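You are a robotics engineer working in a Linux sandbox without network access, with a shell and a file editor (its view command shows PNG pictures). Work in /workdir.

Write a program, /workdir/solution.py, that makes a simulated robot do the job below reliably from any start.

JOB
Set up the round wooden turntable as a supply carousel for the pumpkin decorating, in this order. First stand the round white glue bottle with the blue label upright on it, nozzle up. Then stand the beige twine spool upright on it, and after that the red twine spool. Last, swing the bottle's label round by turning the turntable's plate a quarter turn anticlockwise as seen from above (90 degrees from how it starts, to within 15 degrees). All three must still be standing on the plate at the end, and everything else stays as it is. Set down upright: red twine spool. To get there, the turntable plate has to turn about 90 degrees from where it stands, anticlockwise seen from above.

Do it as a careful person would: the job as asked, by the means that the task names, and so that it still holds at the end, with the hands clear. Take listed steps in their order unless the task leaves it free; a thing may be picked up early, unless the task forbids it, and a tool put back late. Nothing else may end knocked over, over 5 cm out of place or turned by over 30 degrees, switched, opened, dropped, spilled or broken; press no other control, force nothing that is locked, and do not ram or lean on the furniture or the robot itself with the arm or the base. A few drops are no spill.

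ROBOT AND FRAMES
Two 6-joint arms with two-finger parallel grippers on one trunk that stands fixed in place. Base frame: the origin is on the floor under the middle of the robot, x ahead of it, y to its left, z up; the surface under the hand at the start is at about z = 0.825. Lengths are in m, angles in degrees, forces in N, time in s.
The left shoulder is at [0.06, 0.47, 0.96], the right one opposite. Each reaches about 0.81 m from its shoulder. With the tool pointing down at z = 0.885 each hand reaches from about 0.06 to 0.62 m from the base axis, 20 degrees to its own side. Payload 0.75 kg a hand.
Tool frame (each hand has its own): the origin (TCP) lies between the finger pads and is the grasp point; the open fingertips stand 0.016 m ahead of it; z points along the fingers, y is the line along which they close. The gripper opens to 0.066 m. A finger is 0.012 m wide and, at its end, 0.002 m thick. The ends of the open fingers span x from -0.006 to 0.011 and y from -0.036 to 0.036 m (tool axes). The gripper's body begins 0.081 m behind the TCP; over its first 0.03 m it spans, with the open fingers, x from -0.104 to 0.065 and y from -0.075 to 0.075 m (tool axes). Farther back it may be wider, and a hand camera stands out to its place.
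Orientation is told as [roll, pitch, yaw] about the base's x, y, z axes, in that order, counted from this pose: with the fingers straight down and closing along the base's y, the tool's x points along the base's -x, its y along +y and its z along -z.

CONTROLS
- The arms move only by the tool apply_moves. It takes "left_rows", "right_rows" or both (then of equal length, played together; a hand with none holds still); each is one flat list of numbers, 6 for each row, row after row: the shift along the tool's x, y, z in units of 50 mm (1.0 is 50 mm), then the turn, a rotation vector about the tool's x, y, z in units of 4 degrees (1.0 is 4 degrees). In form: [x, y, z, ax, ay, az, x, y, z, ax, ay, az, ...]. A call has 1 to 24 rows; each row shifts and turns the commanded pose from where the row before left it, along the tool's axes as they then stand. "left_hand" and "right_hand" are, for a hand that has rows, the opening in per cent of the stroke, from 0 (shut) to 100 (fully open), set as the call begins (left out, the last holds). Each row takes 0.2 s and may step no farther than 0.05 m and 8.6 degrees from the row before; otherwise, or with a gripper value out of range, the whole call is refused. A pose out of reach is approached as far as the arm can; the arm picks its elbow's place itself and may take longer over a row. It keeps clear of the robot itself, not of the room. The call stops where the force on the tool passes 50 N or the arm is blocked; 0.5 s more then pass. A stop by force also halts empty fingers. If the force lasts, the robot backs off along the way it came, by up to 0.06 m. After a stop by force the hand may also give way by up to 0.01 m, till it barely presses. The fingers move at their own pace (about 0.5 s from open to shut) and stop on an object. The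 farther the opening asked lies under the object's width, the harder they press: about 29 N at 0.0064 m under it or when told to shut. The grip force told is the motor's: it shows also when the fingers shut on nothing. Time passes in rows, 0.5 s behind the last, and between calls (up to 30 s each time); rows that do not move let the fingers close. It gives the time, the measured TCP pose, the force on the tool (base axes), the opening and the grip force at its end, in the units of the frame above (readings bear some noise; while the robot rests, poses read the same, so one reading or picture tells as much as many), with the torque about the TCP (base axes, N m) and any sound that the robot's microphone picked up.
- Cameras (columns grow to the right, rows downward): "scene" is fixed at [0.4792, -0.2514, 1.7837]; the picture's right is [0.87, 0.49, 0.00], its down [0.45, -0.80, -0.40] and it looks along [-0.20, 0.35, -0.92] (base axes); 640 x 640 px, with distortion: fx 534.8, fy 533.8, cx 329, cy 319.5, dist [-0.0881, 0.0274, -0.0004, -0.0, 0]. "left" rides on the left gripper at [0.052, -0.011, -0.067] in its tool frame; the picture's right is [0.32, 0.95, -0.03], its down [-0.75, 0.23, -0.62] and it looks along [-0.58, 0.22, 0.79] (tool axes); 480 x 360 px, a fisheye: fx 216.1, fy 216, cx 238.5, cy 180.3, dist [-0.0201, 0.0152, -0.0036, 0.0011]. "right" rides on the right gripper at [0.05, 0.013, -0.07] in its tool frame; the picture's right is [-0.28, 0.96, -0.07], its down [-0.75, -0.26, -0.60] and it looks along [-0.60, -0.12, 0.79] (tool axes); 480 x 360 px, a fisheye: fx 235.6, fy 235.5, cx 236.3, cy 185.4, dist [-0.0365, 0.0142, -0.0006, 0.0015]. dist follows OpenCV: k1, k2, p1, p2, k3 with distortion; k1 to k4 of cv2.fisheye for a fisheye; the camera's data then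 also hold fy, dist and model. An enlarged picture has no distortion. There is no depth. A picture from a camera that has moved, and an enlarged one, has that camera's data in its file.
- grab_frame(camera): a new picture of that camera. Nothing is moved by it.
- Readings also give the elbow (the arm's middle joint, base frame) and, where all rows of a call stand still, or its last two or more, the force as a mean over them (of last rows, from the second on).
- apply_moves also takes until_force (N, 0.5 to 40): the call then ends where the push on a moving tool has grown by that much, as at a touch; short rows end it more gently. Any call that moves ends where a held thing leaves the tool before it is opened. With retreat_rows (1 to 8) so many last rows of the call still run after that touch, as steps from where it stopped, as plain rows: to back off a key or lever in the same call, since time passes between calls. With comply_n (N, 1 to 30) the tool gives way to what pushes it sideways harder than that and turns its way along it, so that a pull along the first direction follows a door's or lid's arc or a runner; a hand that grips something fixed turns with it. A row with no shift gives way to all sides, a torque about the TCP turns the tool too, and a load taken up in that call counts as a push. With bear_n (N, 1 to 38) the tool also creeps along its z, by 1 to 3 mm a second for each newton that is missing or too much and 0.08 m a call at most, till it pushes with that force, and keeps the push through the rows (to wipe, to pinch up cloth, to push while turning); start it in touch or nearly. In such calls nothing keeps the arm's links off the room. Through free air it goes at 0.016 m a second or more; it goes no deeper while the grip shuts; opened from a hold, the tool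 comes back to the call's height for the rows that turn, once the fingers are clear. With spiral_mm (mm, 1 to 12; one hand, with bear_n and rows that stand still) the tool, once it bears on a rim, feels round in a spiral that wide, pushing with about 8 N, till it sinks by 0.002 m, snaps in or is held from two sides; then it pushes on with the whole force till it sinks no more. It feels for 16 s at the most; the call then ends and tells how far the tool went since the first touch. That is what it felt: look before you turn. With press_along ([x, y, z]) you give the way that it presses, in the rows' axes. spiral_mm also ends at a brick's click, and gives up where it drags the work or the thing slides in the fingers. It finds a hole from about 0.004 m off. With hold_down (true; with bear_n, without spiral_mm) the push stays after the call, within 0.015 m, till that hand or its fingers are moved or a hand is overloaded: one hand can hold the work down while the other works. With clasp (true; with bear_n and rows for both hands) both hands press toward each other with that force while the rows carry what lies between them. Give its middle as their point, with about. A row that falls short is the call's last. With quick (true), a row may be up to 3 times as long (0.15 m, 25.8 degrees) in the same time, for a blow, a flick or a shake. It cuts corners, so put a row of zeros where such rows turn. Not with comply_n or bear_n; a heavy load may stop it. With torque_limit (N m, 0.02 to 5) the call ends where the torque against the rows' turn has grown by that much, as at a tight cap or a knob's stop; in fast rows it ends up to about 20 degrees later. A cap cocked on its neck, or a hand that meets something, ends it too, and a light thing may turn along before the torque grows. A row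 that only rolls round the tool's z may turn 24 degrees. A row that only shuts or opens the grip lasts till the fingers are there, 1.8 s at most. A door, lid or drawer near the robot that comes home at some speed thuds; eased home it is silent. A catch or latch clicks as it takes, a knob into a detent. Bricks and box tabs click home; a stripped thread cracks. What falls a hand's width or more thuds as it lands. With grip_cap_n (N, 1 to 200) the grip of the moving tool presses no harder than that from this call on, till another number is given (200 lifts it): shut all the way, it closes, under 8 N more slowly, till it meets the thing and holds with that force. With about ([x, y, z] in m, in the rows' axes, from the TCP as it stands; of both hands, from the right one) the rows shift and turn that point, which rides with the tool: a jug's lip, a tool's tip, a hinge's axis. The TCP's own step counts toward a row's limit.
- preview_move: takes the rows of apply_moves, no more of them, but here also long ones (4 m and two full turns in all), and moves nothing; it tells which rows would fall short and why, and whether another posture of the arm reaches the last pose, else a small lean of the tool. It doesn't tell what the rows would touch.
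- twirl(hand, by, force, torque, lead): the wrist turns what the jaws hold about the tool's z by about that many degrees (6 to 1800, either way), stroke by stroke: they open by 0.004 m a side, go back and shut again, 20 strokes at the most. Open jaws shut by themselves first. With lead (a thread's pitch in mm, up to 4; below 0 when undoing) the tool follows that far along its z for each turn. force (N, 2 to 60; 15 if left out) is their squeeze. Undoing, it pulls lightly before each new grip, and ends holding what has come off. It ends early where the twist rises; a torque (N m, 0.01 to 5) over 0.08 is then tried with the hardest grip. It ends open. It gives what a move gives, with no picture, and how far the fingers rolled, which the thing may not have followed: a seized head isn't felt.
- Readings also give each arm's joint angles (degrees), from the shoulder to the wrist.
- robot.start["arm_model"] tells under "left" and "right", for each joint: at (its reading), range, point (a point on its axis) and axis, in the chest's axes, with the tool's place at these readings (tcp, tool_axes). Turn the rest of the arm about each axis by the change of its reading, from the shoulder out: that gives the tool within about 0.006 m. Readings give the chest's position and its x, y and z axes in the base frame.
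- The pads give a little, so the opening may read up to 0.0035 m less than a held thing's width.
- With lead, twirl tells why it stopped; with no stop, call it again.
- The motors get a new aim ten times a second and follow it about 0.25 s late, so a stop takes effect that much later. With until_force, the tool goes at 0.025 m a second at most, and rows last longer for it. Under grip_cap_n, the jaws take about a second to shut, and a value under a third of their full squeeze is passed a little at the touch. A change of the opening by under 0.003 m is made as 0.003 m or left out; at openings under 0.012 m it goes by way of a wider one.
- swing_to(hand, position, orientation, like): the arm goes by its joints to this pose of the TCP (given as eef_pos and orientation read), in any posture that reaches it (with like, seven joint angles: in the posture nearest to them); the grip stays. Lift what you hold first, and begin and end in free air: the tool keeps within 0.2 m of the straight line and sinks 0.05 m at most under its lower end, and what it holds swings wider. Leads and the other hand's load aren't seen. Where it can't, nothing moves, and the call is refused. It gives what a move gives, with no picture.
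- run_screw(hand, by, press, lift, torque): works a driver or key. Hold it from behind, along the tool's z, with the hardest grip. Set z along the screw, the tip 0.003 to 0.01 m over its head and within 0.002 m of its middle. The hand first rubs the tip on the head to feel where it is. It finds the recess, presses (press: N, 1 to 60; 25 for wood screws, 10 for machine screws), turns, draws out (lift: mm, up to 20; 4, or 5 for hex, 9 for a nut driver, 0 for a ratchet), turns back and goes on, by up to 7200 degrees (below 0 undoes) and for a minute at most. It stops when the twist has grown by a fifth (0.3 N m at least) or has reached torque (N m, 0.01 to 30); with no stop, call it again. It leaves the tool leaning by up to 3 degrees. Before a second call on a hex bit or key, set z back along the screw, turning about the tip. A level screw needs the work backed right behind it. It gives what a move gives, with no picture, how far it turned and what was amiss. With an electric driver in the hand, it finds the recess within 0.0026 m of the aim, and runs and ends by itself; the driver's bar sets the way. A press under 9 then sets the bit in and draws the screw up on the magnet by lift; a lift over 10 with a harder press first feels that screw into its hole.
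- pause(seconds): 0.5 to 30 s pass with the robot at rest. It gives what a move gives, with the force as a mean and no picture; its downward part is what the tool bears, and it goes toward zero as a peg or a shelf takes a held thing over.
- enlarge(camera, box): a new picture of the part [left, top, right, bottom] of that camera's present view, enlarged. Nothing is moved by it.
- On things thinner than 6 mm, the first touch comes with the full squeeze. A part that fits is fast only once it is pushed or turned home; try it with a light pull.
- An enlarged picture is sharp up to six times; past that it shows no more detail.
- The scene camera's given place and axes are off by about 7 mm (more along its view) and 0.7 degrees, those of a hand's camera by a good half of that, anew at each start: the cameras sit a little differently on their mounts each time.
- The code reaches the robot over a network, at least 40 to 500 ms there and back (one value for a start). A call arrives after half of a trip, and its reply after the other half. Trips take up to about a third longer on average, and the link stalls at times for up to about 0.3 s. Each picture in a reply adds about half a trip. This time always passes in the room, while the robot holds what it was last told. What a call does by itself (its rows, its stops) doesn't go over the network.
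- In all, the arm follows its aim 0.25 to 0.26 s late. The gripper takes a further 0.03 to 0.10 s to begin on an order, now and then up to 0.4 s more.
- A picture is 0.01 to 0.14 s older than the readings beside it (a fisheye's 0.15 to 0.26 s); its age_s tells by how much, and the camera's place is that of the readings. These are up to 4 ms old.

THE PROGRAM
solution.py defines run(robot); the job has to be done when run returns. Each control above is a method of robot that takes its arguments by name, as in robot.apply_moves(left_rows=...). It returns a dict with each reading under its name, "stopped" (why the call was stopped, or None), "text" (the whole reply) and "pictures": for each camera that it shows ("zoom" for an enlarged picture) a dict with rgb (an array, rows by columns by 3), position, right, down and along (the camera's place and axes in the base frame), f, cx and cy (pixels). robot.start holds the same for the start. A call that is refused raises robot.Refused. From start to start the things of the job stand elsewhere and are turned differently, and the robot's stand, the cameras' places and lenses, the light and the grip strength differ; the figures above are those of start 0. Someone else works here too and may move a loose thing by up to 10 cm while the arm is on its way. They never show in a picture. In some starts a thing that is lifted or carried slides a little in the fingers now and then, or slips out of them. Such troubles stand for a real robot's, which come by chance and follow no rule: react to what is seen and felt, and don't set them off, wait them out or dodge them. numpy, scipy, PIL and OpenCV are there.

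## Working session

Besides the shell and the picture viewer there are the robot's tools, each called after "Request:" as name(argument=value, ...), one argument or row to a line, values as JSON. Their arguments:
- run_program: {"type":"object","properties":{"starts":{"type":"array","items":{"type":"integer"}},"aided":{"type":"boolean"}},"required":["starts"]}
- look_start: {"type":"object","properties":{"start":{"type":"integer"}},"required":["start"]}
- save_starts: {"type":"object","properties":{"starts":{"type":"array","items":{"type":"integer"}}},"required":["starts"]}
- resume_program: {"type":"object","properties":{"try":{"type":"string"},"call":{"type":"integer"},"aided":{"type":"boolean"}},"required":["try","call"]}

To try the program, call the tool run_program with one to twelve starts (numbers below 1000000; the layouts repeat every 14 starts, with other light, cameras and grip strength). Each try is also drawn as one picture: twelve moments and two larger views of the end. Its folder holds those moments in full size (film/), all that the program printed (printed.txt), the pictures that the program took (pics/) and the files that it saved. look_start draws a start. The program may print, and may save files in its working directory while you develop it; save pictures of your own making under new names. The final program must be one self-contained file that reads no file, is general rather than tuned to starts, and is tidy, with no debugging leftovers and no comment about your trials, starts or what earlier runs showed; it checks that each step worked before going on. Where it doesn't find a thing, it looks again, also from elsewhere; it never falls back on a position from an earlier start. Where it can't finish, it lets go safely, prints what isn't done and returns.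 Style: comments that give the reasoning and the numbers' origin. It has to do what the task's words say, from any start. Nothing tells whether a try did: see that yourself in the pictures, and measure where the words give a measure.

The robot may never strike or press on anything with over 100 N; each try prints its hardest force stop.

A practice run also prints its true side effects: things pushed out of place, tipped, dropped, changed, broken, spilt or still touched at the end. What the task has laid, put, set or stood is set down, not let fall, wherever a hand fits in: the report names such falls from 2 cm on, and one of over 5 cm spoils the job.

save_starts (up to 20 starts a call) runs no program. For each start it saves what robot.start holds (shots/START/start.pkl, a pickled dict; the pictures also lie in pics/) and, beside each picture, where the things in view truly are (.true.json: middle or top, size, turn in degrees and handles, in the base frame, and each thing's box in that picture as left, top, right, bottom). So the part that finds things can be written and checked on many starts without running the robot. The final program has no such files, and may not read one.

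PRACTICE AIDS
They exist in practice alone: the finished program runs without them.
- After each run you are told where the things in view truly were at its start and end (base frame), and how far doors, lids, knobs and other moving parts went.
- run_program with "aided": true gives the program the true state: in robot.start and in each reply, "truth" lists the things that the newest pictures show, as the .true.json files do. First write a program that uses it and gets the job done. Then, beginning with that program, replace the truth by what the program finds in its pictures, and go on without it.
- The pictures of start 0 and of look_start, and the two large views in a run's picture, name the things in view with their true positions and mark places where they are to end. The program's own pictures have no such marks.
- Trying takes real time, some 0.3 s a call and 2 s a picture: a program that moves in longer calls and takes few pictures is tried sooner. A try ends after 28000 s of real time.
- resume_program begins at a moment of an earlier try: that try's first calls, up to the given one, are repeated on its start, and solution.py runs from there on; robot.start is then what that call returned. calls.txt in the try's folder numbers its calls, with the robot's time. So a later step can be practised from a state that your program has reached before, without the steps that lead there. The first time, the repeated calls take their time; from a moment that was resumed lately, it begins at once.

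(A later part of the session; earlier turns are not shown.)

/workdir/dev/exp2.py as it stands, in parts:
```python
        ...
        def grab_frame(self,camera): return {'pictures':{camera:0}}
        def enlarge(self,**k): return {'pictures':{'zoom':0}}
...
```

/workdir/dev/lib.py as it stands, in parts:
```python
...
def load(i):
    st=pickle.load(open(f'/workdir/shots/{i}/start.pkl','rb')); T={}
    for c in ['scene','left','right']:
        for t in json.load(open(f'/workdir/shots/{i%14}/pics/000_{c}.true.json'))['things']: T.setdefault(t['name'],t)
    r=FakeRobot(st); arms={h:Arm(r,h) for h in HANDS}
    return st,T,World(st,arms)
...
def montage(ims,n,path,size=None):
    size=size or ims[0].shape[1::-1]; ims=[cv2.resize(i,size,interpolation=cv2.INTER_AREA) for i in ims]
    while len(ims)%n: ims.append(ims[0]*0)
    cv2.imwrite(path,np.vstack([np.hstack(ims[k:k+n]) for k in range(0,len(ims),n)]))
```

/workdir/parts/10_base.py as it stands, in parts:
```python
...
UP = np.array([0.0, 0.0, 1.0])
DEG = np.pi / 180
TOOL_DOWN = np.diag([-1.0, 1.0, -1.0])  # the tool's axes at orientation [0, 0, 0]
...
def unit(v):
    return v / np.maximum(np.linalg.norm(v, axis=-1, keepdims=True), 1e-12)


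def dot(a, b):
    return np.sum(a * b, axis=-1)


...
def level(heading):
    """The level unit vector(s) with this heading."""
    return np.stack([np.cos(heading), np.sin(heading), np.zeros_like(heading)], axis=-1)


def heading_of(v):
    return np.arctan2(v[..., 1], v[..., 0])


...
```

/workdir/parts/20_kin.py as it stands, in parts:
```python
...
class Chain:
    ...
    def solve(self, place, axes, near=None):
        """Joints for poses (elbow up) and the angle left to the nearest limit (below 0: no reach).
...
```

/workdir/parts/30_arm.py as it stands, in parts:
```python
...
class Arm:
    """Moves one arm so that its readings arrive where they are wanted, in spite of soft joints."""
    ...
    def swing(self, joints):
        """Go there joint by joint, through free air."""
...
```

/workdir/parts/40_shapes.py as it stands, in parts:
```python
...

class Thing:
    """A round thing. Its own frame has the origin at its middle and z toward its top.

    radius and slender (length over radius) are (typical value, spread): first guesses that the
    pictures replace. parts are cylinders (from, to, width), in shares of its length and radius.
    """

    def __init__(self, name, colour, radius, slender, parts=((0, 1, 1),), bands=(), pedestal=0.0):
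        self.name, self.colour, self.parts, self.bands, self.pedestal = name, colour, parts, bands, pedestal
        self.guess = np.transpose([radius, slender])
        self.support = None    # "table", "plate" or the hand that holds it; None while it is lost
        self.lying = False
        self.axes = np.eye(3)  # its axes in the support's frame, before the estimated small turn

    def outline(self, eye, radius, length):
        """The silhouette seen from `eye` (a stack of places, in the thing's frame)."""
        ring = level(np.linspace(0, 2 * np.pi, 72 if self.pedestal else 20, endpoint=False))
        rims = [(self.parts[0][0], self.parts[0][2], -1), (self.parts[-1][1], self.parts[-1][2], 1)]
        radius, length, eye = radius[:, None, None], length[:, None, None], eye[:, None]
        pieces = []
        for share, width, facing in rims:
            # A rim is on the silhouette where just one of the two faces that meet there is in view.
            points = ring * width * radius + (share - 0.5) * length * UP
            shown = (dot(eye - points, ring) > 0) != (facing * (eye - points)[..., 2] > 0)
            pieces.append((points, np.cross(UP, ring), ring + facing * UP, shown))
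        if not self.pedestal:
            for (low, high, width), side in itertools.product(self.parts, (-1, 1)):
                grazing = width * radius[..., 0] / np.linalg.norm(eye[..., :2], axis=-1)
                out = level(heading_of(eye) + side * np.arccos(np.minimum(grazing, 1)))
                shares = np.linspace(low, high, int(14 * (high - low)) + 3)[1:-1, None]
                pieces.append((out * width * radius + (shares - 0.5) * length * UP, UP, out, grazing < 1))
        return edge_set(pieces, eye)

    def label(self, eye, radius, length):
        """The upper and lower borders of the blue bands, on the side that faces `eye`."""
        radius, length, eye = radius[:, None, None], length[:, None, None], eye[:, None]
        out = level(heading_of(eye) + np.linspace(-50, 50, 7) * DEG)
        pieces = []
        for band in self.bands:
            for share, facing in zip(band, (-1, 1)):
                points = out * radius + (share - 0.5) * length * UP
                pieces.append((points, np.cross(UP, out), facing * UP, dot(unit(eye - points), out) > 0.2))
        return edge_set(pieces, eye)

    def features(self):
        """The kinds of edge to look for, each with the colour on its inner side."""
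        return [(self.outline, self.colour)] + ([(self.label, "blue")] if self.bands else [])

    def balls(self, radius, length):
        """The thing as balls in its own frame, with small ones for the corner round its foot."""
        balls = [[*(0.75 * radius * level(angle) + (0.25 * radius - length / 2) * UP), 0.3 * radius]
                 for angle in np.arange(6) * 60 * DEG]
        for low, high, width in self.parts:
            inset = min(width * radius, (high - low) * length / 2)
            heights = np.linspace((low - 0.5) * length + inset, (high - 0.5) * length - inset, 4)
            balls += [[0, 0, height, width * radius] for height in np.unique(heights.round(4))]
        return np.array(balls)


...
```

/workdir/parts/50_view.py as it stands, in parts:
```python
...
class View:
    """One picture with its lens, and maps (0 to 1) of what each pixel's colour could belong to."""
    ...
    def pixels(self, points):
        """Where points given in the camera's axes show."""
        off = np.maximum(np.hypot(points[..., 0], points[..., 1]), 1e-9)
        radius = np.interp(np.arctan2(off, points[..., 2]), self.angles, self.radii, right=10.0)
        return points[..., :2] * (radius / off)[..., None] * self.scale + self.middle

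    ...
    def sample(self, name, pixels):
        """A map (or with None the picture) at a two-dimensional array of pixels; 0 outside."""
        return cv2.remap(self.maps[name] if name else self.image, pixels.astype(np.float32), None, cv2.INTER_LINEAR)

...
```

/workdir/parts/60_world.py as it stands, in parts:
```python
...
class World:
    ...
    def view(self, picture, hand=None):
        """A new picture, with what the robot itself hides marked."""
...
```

View /workdir/v/a.png

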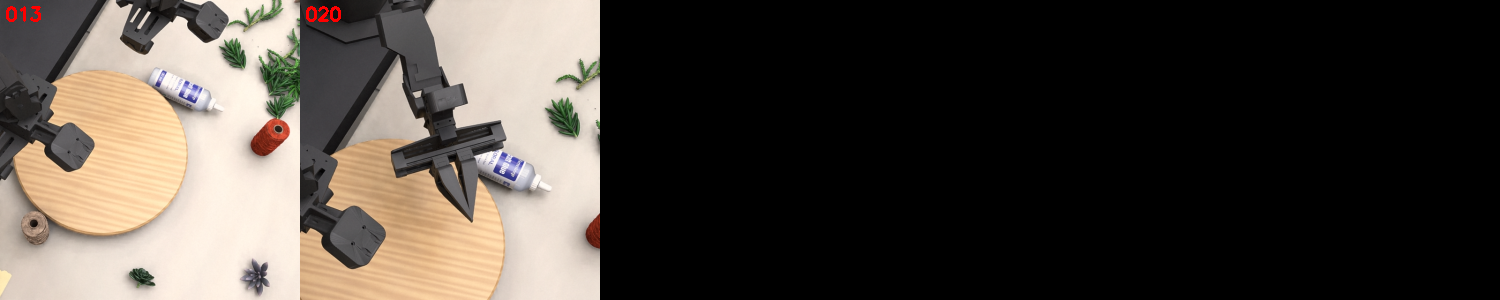

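```bash
cd /workdir && cat parts/10_base.py parts/20_kin.py parts/30_arm.py > solution.py && cat >> solution.py <<'EOF'
import pickle
def run(robot):
    L,R=Arm(robot,'left'),Arm(robot,'right')
    for a,p in((R,[.28,-.45,1.08]),(L,[.28,.55,1.08])): a.swing(a.chain.solve(np.array(p),TOOL_DOWN,a.joints)[0])
    r=robot.grab_frame(camera='scene'); out=[('scene',r['pictures']['scene'])]; T={t['name']:t for t in r['truth']}
    for n in ['craft glue bottle','jute twine spool','red twine spool','turntable']:
        if n not in T: continue
        b=np.array(T[n]['box'] if 'box' in T[n] else list(T[n]['boxes'].values())[0],float); c=(b[:2]+b[2:])/2; h=max(53,(b[2:]-b[:2]).max()*.6)
        out.append((n,robot.enlarge(camera='scene',box=[int(v) for v in np.clip([*(c-h),*(c+h)],0,640)])['pictures']['zoom']))
    pickle.dump((T,out,robot.pause(seconds=.5)),open('z.pkl','wb'))
EOF
python3 -c "
import pickle
T,_=pickle.load(open('runs/005_start0/log.pkl','rb')); print(T['red twine spool']); print(T['craft glue bottle']); print(T['turntable']);print(list(T))"
```

```text
{'name': 'red twine spool', 'centre': [0.644, 0.245, 0.872], 'size': [0.045, 0.043, 0.094], 'yaw': 83.0, 'tilt': 0, 'foot_top_z': [0.825, 0.92]}
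{'name': 'craft glue bottle', 'centre': [0.457, 0.268, 0.849], 'size': [0.048, 0.048, 0.16], 'yaw': -89.0, 'tilt': 90, 'foot_top_z': [0.825, 0.873]}
{'name': 'turntable', 'top': [0.359, 0.067, 0.868], 'size': [0.239, 0.239], 'yaw': 19.0}
['craft glue bottle', 'turntable', 'jute twine spool', 'red twine spool', 'turntable plate', 'glue tip cap', 'green senecio sprig', 'houseleek rosette', 'watch chain sprig']
```

```bash
cd /workdir && cat parts/10_base.py parts/20_kin.py parts/30_arm.py parts/40_shapes.py parts/50_view.py > solution.py && cat >> solution.py <<'EOF'
import pickle
def run(robot):
    L,R=Arm(robot,'left'),Arm(robot,'right')
    for a,p in((R,[.28,-.45,1.08]),(L,[.28,.55,1.08])): a.swing(a.chain.solve(np.array(p),TOOL_DOWN,a.joints)[0])
    r=robot.grab_frame(camera='scene'); out=[('scene',r['pictures']['scene'])]; T={t['name']:t for t in robot.start['truth']+r['truth']}
    v=View(out[0][1])
    for n,s in [('craft glue bottle',.1),('jute twine spool',.06),('red twine spool',.06),('turntable',.2)]:
        if n not in T: continue
        p=np.array(T[n].get('centre',T[n].get('top'))); c=v.pixels((p-v.place)@v.axes); h=max(50,s*v.f/np.linalg.norm(p-v.place))
        try: out.append((n,robot.enlarge(camera='scene',box=[int(x) for x in np.clip([*(c-h),*(c+h)],0,640)])['pictures']['zoom']))
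        except robot.Refused as e: print(e)
    pickle.dump((T,out,robot.pause(seconds=.5)),open('z.pkl','wb'))
EOF
```

```text
(no output)
```

Request:
run_program(
  starts=[1,3,4,5,13],
  aided=true,
)

```text
start 1: the program ran to its end; ended at 10 s after 8 calls; force stops 0; side effects: none; picture: runs/008_start1/film.png
truly, at the start (base frame, m): craft glue bottle middle [0.449, 0.307, 0.842], turned -90.0 degrees; turntable top [0.401, 0.093, 0.861], turned -69.0 degrees; jute twine spool middle [0.373, -0.143, 0.867], turned -32.0 degrees; red twine spool middle [0.647, 0.286, 0.867], turned 46.0 degrees; turntable plate middle [0.401, 0.093, 0.851], turned to 0.0 degrees (shut 0.0, open 360.0); houseleek rosette middle [0.546, -0.14, 0.837], turned -70.0 degrees; glue tip cap middle [0.523, 0.307, 0.842], turned -90.0 degrees; green aeonium rosette middle [0.647, -0.106, 0.841], turned -45.0 degrees
truly, at the end (base frame, m): craft glue bottle middle [0.449, 0.307, 0.842], turned -90.0 degrees; turntable top [0.401, 0.093, 0.861], turned -69.0 degrees; jute twine spool middle [0.373, -0.143, 0.867], turned -32.0 degrees; red twine spool middle [0.647, 0.286, 0.867], turned 46.0 degrees; turntable plate middle [0.401, 0.093, 0.851], turned to 0.0 degrees (shut 0.0, open 360.0); watch chain sprig middle [0.527, 0.571, 0.825], turned -79.0 degrees; green senecio sprig middle [0.544, 0.414, 0.828], turned -113.0 degrees; watch chain sprig middle [0.596, 0.467, 0.837], turned -89.0 degrees; green senecio sprig middle [0.59, 0.45, 0.83], turned -90.0 degrees; glue tip cap middle [0.523, 0.307, 0.842], turned -90.0 degrees; watch chain sprig middle [0.626, 0.527, 0.828], turned -89.0 degrees; bronze graptosedum sprig middle [0.62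, 0.684, 0.841], turned -90.0 degrees; pink sedum tip middle [0.628, 0.545, 0.833], turned -90.0 degrees; finger jade sprig middle [0.636, 0.607, 0.829], turned -89.0 degrees; green senecio sprig middle [0.622, 0.438, 0.828], turned -89.0 degrees; green senecio sprig middle [0.642, 0.482, 0.834], turned -89.0 degrees
truly, parts that move: turntable plate turns from 0 (shut) to 360 (open) degrees: 0 at the start, 0 to 0 on the way, 0 at the end

start 3: the program ran to its end; ended at 5 s after 8 calls; force stops 0; side effects: none; picture: runs/008_start3/film.png
truly, at the start (base frame, m): craft glue bottle middle [0.479, 0.303, 0.799], turned -87.0 degrees; turntable top [0.385, 0.093, 0.815], turned -108.0 degrees; jute twine spool middle [0.465, -0.139, 0.824], turned 94.0 degrees; red twine spool middle [0.635, 0.266, 0.824], turned 40.0 degrees; turntable plate middle [0.385, 0.093, 0.806], turned to -0.0 degrees (shut 0.0, open 360.0); houseleek rosette middle [0.569, -0.136, 0.795], turned -81.0 degrees; glue tip cap middle [0.551, 0.307, 0.799], turned -87.0 degrees; green senecio sprig middle [0.547, 0.4, 0.786], turned -74.0 degrees; green aeonium rosette middle [0.701, -0.09, 0.798], turned -114.0 degrees; green senecio sprig middle [0.609, 0.447, 0.789], turned -87.0 degrees; green senecio sprig middle [0.657, 0.381, 0.786], turned -86.0 degrees; watch chain sprig middle [0.614, 0.463, 0.795], turned -87.0 degrees
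truly, at the end (base frame, m): craft glue bottle middle [0.479, 0.303, 0.799], turned -87.0 degrees; turntable top [0.385, 0.093, 0.815], turned -108.0 degrees; jute twine spool middle [0.465, -0.139, 0.824], turned 94.0 degrees; red twine spool middle [0.635, 0.266, 0.824], turned 40.0 degrees; turntable plate middle [0.385, 0.093, 0.806], turned to -0.0 degrees (shut 0.0, open 360.0); watch chain sprig middle [0.536, 0.544, 0.783], turned -124.0 degrees; green senecio sprig middle [0.547, 0.4, 0.786], turned -74.0 degrees; purple aeonium rosette middle [0.551, 0.768, 0.804], turned -87.0 degrees
truly, parts that move: turntable plate turns from 0 (shut) to 360 (open) degrees: -0 at the start, -0 to -0 on the way, -0 at the end

start 4: the program ran to its end; ended at 6 s after 8 calls; force stops 0; side effects: none; picture: runs/008_start4/film.png
truly, at the start (base frame, m): craft glue bottle middle [0.483, 0.306, 0.737], turned -84.0 degrees; turntable top [0.45, 0.107, 0.751], turned -103.0 degrees; jute twine spool middle [0.476, -0.08, 0.756], turned 163.0 degrees; red twine spool middle [0.646, 0.292, 0.756], turned -123.0 degrees; turntable plate middle [0.45, 0.107, 0.743], turned to 0.0 degrees (shut 0.0, open 360.0); glue tip cap middle [0.549, 0.313, 0.737], turned -84.0 degrees; green senecio sprig middle [0.56, 0.432, 0.725], turned -84.0 degrees; green senecio sprig middle [0.595, 0.445, 0.727], turned -84.0 degrees; watch chain sprig middle [0.599, 0.46, 0.733], turned -84.0 degrees; green senecio sprig middle [0.654, 0.364, 0.725], turned -91.0 degrees; green senecio sprig middle [0.624, 0.437, 0.725], turned -84.0 degrees; watch chain sprig middle [0.531, 0.523, 0.722], turned -100.0 degrees; houseleek rosette middle [0.602, -0.067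, 0.733], turned -128.0 degrees; green senecio sprig middle [0.638, 0.478, 0.73], turned -84.0 degrees; green senecio sprig middle [0.653, 0.446, 0.726], turned -84.0 degrees; watch chain sprig middle [0.62, 0.516, 0.725], turned -84.0 degrees
truly, at the end (base frame, m): craft glue bottle middle [0.483, 0.306, 0.737], turned -84.0 degrees; turntable top [0.45, 0.107, 0.751], turned -103.0 degrees; jute twine spool middle [0.476, -0.08, 0.756], turned 163.0 degrees; red twine spool middle [0.646, 0.292, 0.756], turned -123.0 degrees; turntable plate middle [0.45, 0.107, 0.743], turned to 0.0 degrees (shut 0.0, open 360.0); watch chain sprig middle [0.531, 0.523, 0.722], turned -100.0 degrees
truly, parts that move: turntable plate turns from 0 (shut) to 360 (open) degrees: 0 at the start, 0 to 0 on the way, 0 at the end

start 5: the program ran to its end; ended at 5 s after 8 calls; force stops 0; side effects: none; picture: runs/008_start5/film.png
truly, at the start (base frame, m): craft glue bottle middle [0.49, 0.243, 0.84], turned -87.0 degrees; turntable top [0.421, 0.036, 0.86], turned 100.0 degrees; jute twine spool middle [0.384, -0.188, 0.864], turned 79.0 degrees; red twine spool middle [0.616, 0.272, 0.864], turned -95.0 degrees; turntable plate middle [0.421, 0.036, 0.85], turned to -0.0 degrees (shut 0.0, open 360.0); glue tip cap middle [0.564, 0.247, 0.84], turned -87.0 degrees; green senecio sprig middle [0.554, 0.344, 0.827], turned -58.0 degrees; green senecio sprig middle [0.624, 0.392, 0.829], turned -87.0 degrees; watch chain sprig middle [0.63, 0.41, 0.836], turned -87.0 degrees; green senecio sprig middle [0.657, 0.382, 0.827], turned -87.0 degrees; green senecio sprig middle [0.692, 0.301, 0.827], turned -77.0 degrees; watch chain sprig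 middle [0.552, 0.504, 0.824], turned -94.0 degrees; green senecio sprig middle [0.675, 0.427, 0.833], turned -87.0 degrees; watch chain sprig middle [0.657, 0.471, 0.827], turned -87.0 degrees; green senecio sprig middle [0.69, 0.391, 0.829], turned -87.0 degrees; houseleek rosette middle [0.582, -0.185, 0.836], turned -64.0 degrees
truly, at the end (base frame, m): craft glue bottle middle [0.49, 0.243, 0.84], turned -87.0 degrees; turntable top [0.421, 0.036, 0.86], turned 100.0 degrees; jute twine spool middle [0.384, -0.188, 0.864], turned 79.0 degrees; red twine spool middle [0.616, 0.272, 0.864], turned -95.0 degrees; turntable plate middle [0.421, 0.036, 0.85], turned to -0.0 degrees (shut 0.0, open 360.0); watch chain sprig middle [0.552, 0.504, 0.824], turned -94.0 degrees; purple aeonium rosette middle [0.564, 0.726, 0.845], turned -87.0 degrees; bronze graptosedum sprig middle [0.644, 0.627, 0.84], turned -87.0 degrees; green senecio sprig middle [0.554, 0.344, 0.827], turned -58.0 degrees
truly, parts that move: turntable plate turns from 0 (shut) to 360 (open) degrees: -0 at the start, -0 to -0 on the way, -0 at the end

start 13: the program ran to its end; ended at 8 s after 8 calls; force stops 0; side effects: none; picture: runs/008_start13/film.png
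truly, at the start (base frame, m): craft glue bottle middle [0.147, 0.982, 0.785], turned -5.0 degrees; turntable top [0.348, 0.888, 0.801], turned -91.0 degrees; jute twine spool middle [0.509, 0.799, 0.804], turned -109.0 degrees; red twine spool middle [0.19, 1.116, 0.804], turned 154.0 degrees; turntable plate middle [0.348, 0.888, 0.792], turned to 0.0 degrees (shut 0.0, open 360.0); glue tip cap middle [0.153, 1.052, 0.785], turned -5.0 degrees; green senecio sprig middle [0.033, 1.089, 0.772], turned -5.0 degrees; green senecio sprig middle [0.119, 1.144, 0.772], turned -37.0 degrees; green senecio sprig middle [0.027, 1.127, 0.774], turned -5.0 degrees; watch chain sprig middle [-0.044, 1.078, 0.769], turned -40.0 degrees; watch chain sprig middle [0.012, 1.134, 0.78], turned -5.0 degrees; green senecio sprig middle [0.041, 1.155, 0.772], turned -5.0 degrees
truly, at the end (base frame, m): craft glue bottle middle [0.147, 0.982, 0.785], turned -5.0 degrees; turntable top [0.348, 0.888, 0.801], turned -91.0 degrees; jute twine spool middle [0.509, 0.799, 0.804], turned -109.0 degrees; red twine spool middle [0.19, 1.116, 0.804], turned 154.0 degrees; turntable plate middle [0.348, 0.888, 0.792], turned to 0.0 degrees (shut 0.0, open 360.0)
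truly, parts that move: turntable plate turns from 0 (shut) to 360 (open) degrees: 0 at the start, 0 to 0 on the way, 0 at the end
```

```bash
cd /workdir && cat > dev/t3.py <<'EOF'
from lib import *
ims=[]
for k in (1,2,3):
  for s in (1,3,4,5,13):
    T,out,rd=pickle.load(open(f'runs/008_start{s}/z.pkl','rb'))
    ims.append(np.ascontiguousarray(out[k][1]['rgb'][:,:,::-1]))
montage(ims,5,'v/a.png',(300,300))
EOF
python3 dev/t3.py
```

```text
(no output)
```

View /workdir/v/a.png

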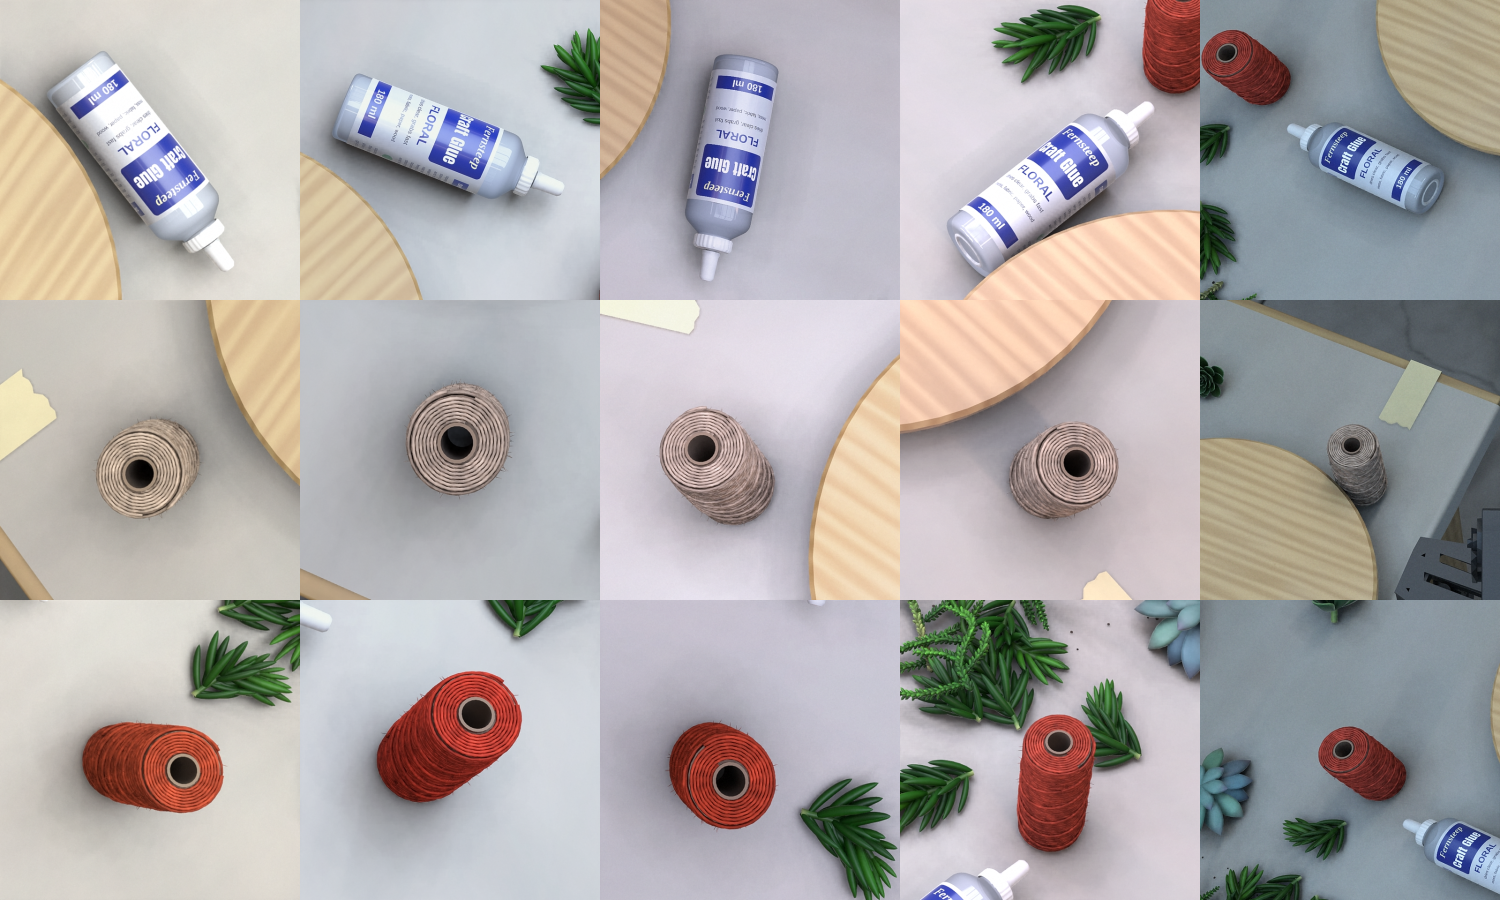

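```bash
cd /workdir && cat > dev/t4.py <<'EOF'
from lib import *
ims=[]
for s in (1,3,4,5,13):
    T,out,rd=pickle.load(open(f'runs/008_start{s}/z.pkl','rb')); v=View(out[1][1]); b=T['craft glue bottle']
    L=b['size'][2]; r=.15*L; h=np.radians(b['yaw']+90); a=level(h); c=np.array(b['centre'])
    # shift so that the blue block's centroid matches
    sd=np.cross(UP,a)
    def surf(t,ph,c): return c+(t[...,None]-.5)*L*a+r*(np.cos(ph)[...,None]*UP+np.sin(ph)[...,None]*np.cross(a,UP))
    tt,ph=np.meshgrid(np.linspace(-.1,1.1,721),np.radians(np.linspace(-150,150,301)))
    tpl=(((tt>.112)&(tt<.172))|((tt>.433)&(tt<.668)))&(abs(ph)<58*DEG)
    P=surf(tt,ph,c); vis=dot(unit(v.place-P),P-(c+(tt[...,None]-.5)*L*a))>.2*r
    uv=v.pixels((P-v.place)@v.axes); best=(-1e9,np.zeros(2))
    sub=(slice(None,None,3),)*2
    for st in (8,2,.5):
        o=best[1]
        for d in itertools.product(np.arange(-8,9)*st,repeat=2):
            sc=(v.sample('blue',uv[sub]+o+d)*(tpl[sub]-.5)*vis[sub]).sum()
            if sc>best[0]: best=(sc,o+d)
    uv+=best[1]; im=np.uint8(np.clip(v.sample(None,uv)[...,::-1]*200,0,255)); im[~vis]//=2
    bl=v.sample('blue',uv)>.5
    def ext(m,x): e=np.flatnonzero(np.diff(m.astype(int))); return np.round((x[e]+x[e+1])/2,3).tolist()
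    rows=(abs(ph[:,0])<45*DEG)&vis[:,300]
    print(s,L,'t',ext(bl[rows].mean(0)>.75,tt[0]),'band',ext(bl[:,(tt[0]>.12)&(tt[0]<.165)].mean(1)>.3,ph[:,0]/DEG),'block',ext(bl[:,(tt[0]>.595)&(tt[0]<.64)].mean(1)>.3,ph[:,0]/DEG))
    n=unit(np.cross(v.place-c,a)); t2,ss=np.meshgrid(np.linspace(-.1,1.1,721),np.linspace(-.25,.25,301))
    im2=np.uint8(np.clip(v.sample(None,v.pixels((c+(t2[...,None]-.5)*L*a+ss[...,None]*L*n-v.place)@v.axes)+best[1])[...,::-1]*200,0,255))
    for y in (60,240): im2[y,::6]=(0,0,255)
    for k in range(11): im2[::6,60+60*k]=(0,0,255)
    if s in(1,3,4): ims+=[im,im2]
montage(ims,2,'v/a.png')
EOF
python3 dev/t4.py
```

```text
1 0.158 t [0.109, 0.119, 0.151, 0.164, 0.436, 0.493, 0.556, 0.614, 0.644, 0.673] band [-145.5, -137.5, -134.5, -126.5, -121.5, -118.5, -25.5, -23.5, -17.5, -10.5, -7.5, -0.5, 6.5, 9.5, 22.5, 25.5, 59.5] block [31.5, 34.5, 58.5]
3 0.152 t [0.111, 0.121, 0.151, 0.166, 0.436, 0.491, 0.554, 0.613, 0.643, 0.671] band [-131.5, -129.5, -127.5, -125.5, -121.5, -118.5, -117.5, -116.5, -25.5, -24.5, -17.5, -11.5, -7.5, -5.5, -3.5, -1.5, 12.5, 13.5, 21.5, 25.5, 59.5] block [32.5, 34.5, 58.5, 75.5, 89.5, 132.5, 147.5]
4 0.14 t [0.113, 0.126, 0.156, 0.171, 0.443, 0.499, 0.563, 0.623, 0.654, 0.681] band [-125.5, -99.5, -59.5, -22.5, -20.5, -15.5, -12.5, -11.5, -8.5, -5.5, 1.5, 25.5, 27.5, 63.5, 133.5, 143.5] block [-121.5, -117.5, -98.5, -60.5, 62.5, 133.5]
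5 0.158 t [0.113, 0.124, 0.154, 0.169, 0.436, 0.493, 0.554, 0.614, 0.643, 0.671] band [-98.5, -69.5, -63.5, -24.5, -22.5, -16.5, -14.5, -13.5, -10.5, -7.5, -4.5, -3.5, -0.5, 22.5, 25.5, 59.5] block [-138.5, -130.5, -123.5, -122.5, -116.5, 32.5, 34.5, 57.5, 77.5, 80.5]
13 0.148 t [0.109, 0.126, 0.153, 0.171, 0.434, 0.493, 0.551, 0.614, 0.641, 0.673] band [-61.5, -24.5, -21.5, -16.5, -9.5, -6.5, -4.5, -2.5, -0.5, 24.5, 25.5, 60.5] block [-141.5, -135.5, -126.5, -61.5, 33.5, 36.5, 60.5, 107.5, 118.5, 135.5]
```

View /workdir/v/a.png

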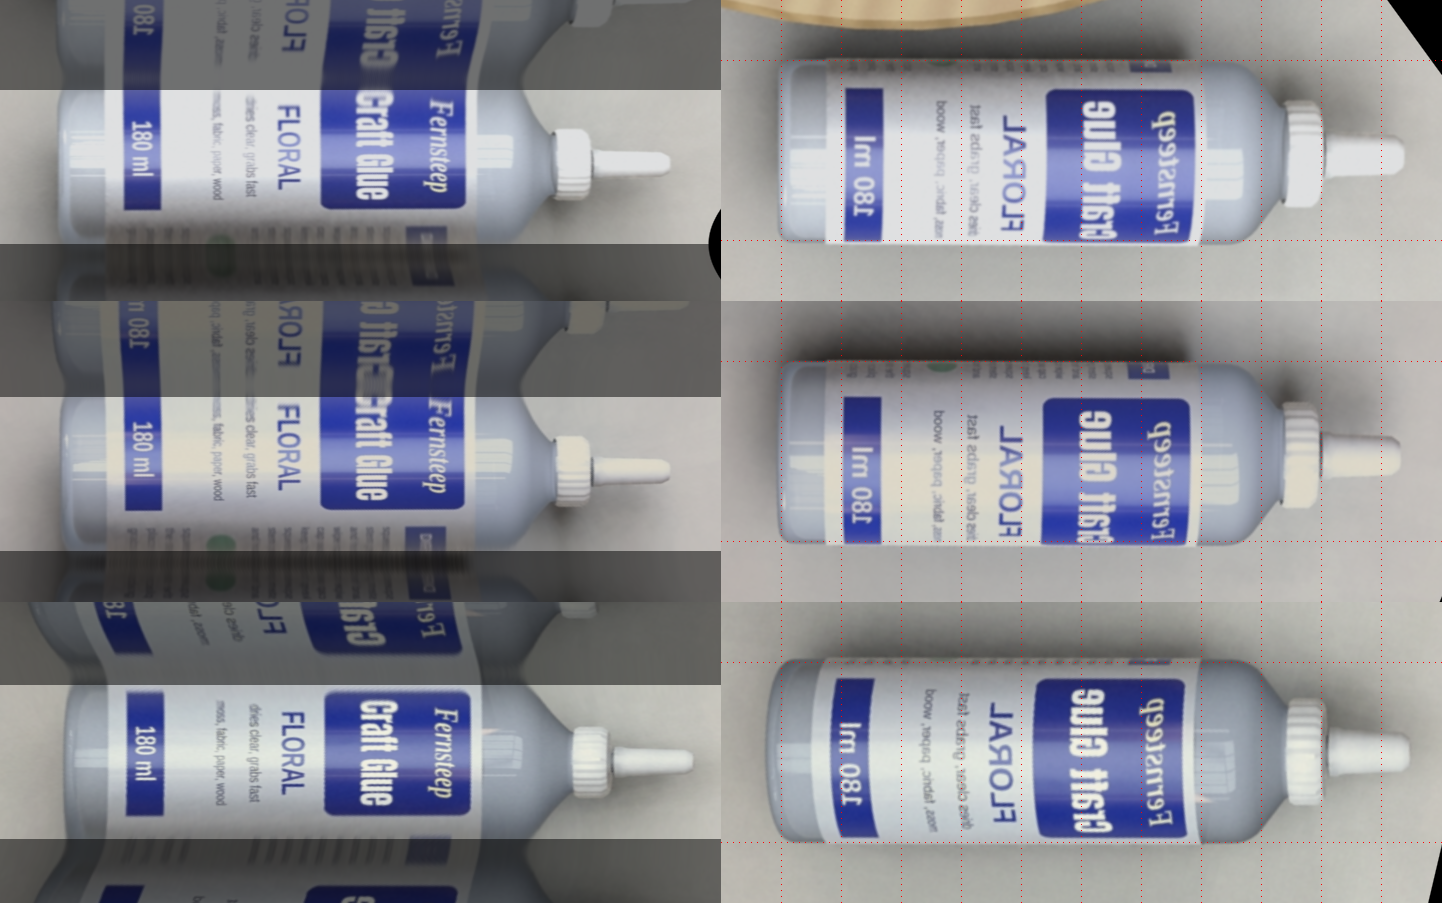

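```bash
cd /workdir && python3 - <<'EOF'
import re
p='parts/40_shapes.py'; s=open(p).read()
s=s[:s.index('class Thing:')]+'''class Thing:
    """A round thing. Its own frame has the origin at its middle, z toward its top and x to its label.

    radius and slender (length over radius) are (typical value, spread): first guesses that the
    pictures replace. parts are cylinders (from, to, width), in shares of its length and radius; ends
    are the widths of its two rims; patches are the label's blue fields (from, to, degrees from, to).
    """

    def __init__(self, name, colour, radius, slender, ends, parts=((0, 1, 1),), patches=(), pedestal=0.0):
        self.name, self.colour, self.guess = name, colour, np.transpose([radius, slender])
        self.ends, self.parts, self.patches, self.pedestal = ends, parts, patches, pedestal
        self.support = None  # "table", "plate" or the hand that holds it; None while it is lost
        self.lying = False

    def outline(self, eye, radius, length):
        """The silhouette seen from `eye` (a stack of places, in the thing's frame)."""
        ring = level(np.linspace(0, 2 * np.pi, 72 if self.pedestal else 20, endpoint=False))
        for share, width, facing in zip((0, self.parts[-1][1]), self.ends, (-1, 1)):
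            # A rim is on the silhouette where just one of the two faces that meet there is in view.
            out = ring if width > 0.5 else ring[::4]
            points = out * width * radius + (share - 0.5) * length * UP
            shown = (dot(eye - points, out) > 0) != (facing * (eye - points)[..., 2] > 0)
            yield points, np.cross(UP, out), out + facing * UP, shown
        for (low, high, width), side in itertools.product(() if self.pedestal else self.parts, (-1, 1)):
            grazing = width * radius[..., 0] / np.linalg.norm(eye[..., :2], axis=-1)
            out = level(heading_of(eye) + side * np.arccos(np.clip(grazing, 0, 1)))
            shares = np.linspace(low, high, int(12 * (high - low)) + 3)[1:-1, None]
            yield out * width * radius + (shares - 0.5) * length * UP, UP, out, grazing < 1

    def label(self, eye, radius, length):
        """The borders of the blue fields, where they face `eye`."""
        for low, high, first, last in self.patches:
            arc = level(np.linspace(first, last, int((last - first) / 17) + 2)[1:-1] * DEG)
            shares = np.linspace(low, high, int(20 * (high - low)) + 3)[1:-1, None]
            borders = [(arc, share, np.cross(UP, arc), facing * UP) for share, facing in ((low, -1), (high, 1))]
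            borders += [(level(angle * DEG), shares, UP, level((angle + facing * 90) * DEG))
                        for angle, facing in ((first, -1), (last, 1))]
            for out, share, tangent, outward in borders:
                points = out * radius + (share - 0.5) * length * UP
                yield points, tangent, outward, dot(unit(eye - points), out) > 0.2

    def edges(self, eye, radius, length):
        """For each kind of edge: the colour inside it, its points, their normals, and which show."""
        eye, radius, length = eye[:, None], radius[:, None, None], length[:, None, None]
        for kind, colour in [(self.outline, self.colour)] + [(self.label, "blue")] * bool(self.patches):
            pieces = []
            for points, tangent, outward, shown in kind(eye, radius, length):
                normals = unit(np.cross(tangent, points - eye))
                pieces.append((np.broadcast_to(points, normals.shape), normals * np.sign(dot(normals, outward))[..., None],
                               np.broadcast_to(shown, normals.shape[:-1])))
            yield colour, *(np.concatenate(part, axis=1) for part in zip(*pieces))

    def balls(self, radius, length):
        """The thing as balls in its own frame, with small ones for the corner round its foot."""
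        balls = [[*(0.75 * radius * level(angle) + (0.25 * radius - length / 2) * UP), 0.25 * radius]
                 for angle in np.arange(6) * 60 * DEG]
        for low, high, width in self.parts:
            inset = min(width * radius, (high - low) * length / 2)
            heights = np.linspace((low - 0.5) * length + inset, (high - 0.5) * length - inset, 4)
            balls += [[0, 0, height, width * radius] for height in np.unique(heights.round(4))]
        return np.array(balls)


def behind_cylinder(eye, sights, radius, length):
    """Whether a cylinder round the z axis cuts the sights (vectors from `eye`) short."""
    square = np.maximum(dot(sights[..., :2], sights[..., :2]), 1e-12)
    nearest = -dot(eye[..., :2], sights[..., :2]) / square
    half = np.sqrt(np.maximum(nearest ** 2 - (dot(eye[..., :2], eye[..., :2]) - radius ** 2) / square, 0))
    ends = [(side * length / 2 - eye[..., 2]) / (sights[..., 2] + 1e-12) for side in (-1, 1)]
    enter, leave = np.maximum(nearest - half, np.minimum(*ends)), np.minimum(nearest + half, np.maximum(*ends))
    return np.maximum(enter, 0) < np.minimum(leave, 1)


def things_of_the_job():
    """The plate, then the things in the order in which they go on it; proportions are from pictures."""
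    return [
        Thing("turntable", "wood", (0.16, 0.025), (0.118, 0.004), (1, 1), pedestal=0.136),
        Thing("glue bottle", "pale", (0.023, 0.002), (6.6, 0.08), (0.88, 0.15),
              parts=((0, 0.77, 1), (0.83, 0.9, 0.58), (0.9, 1.035, 0.22)),
              patches=((0.11, 0.169, -60, 60), (0.436, 0.673, -60, 60), (0.58, 0.645, 77, 160), (0.58, 0.645, -160, -77))),
        Thing("beige spool", "beige", (0.022, 0.002), (4.2, 0.3), (0.88, 0.88)),
        Thing("red spool", "red", (0.022, 0.002), (4.2, 0.3), (0.88, 0.88))]


'''
open(p,'w').write(s)
EOF
python3 -c "
import pickle,numpy as np
s=pickle.load(open('shots/0/start.pkl','rb')); print(s['arm_model']['left']['range'],s['arm_model']['right']['range']); print(s.keys()); print({k:v for k,v in s['pictures']['left'].items() if k!='rgb'})"
```

```text
[[-175.0, 175.0], [-104.0, 70.0], [0.0, 0.0], [2.0, 178.0], [-175.0, 175.0], [-105.0, 126.0], [-175.0, 175.0]] [[-175.0, 175.0], [-104.0, 70.0], [0.0, 0.0], [2.0, 178.0], [-175.0, 175.0], [-105.0, 126.0], [-175.0, 175.0]]
dict_keys(['stopped', 'text', 'clock', 'left_eef_pos', 'left_orientation', 'left_ft_force', 'left_wrist_torque', 'left_gripper_width', 'left_gripper_force', 'left_joint angles', 'left_elbow', 'right_eef_pos', 'right_orientation', 'right_ft_force', 'right_wrist_torque', 'right_gripper_width', 'right_gripper_force', 'right_joint angles', 'right_elbow', 'chest position', 'chest axes', 'pictures', 'arm_model'])
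{'position': array([0.3017, 0.2133, 1.1109]), 'right': array([-0.314 ,  0.9486,  0.0387]), 'down': array([0.7579, 0.2259, 0.6121]), 'along': array([ 0.5719,  0.2215, -0.7899]), 'f': 216.1, 'cx': 238.5, 'cy': 180.3, 'fy': 216.0, 'dist': array([-0.0201,  0.0152, -0.0036,  0.0011]), 'model': 'fisheye', 'age_s': 0.172}
```

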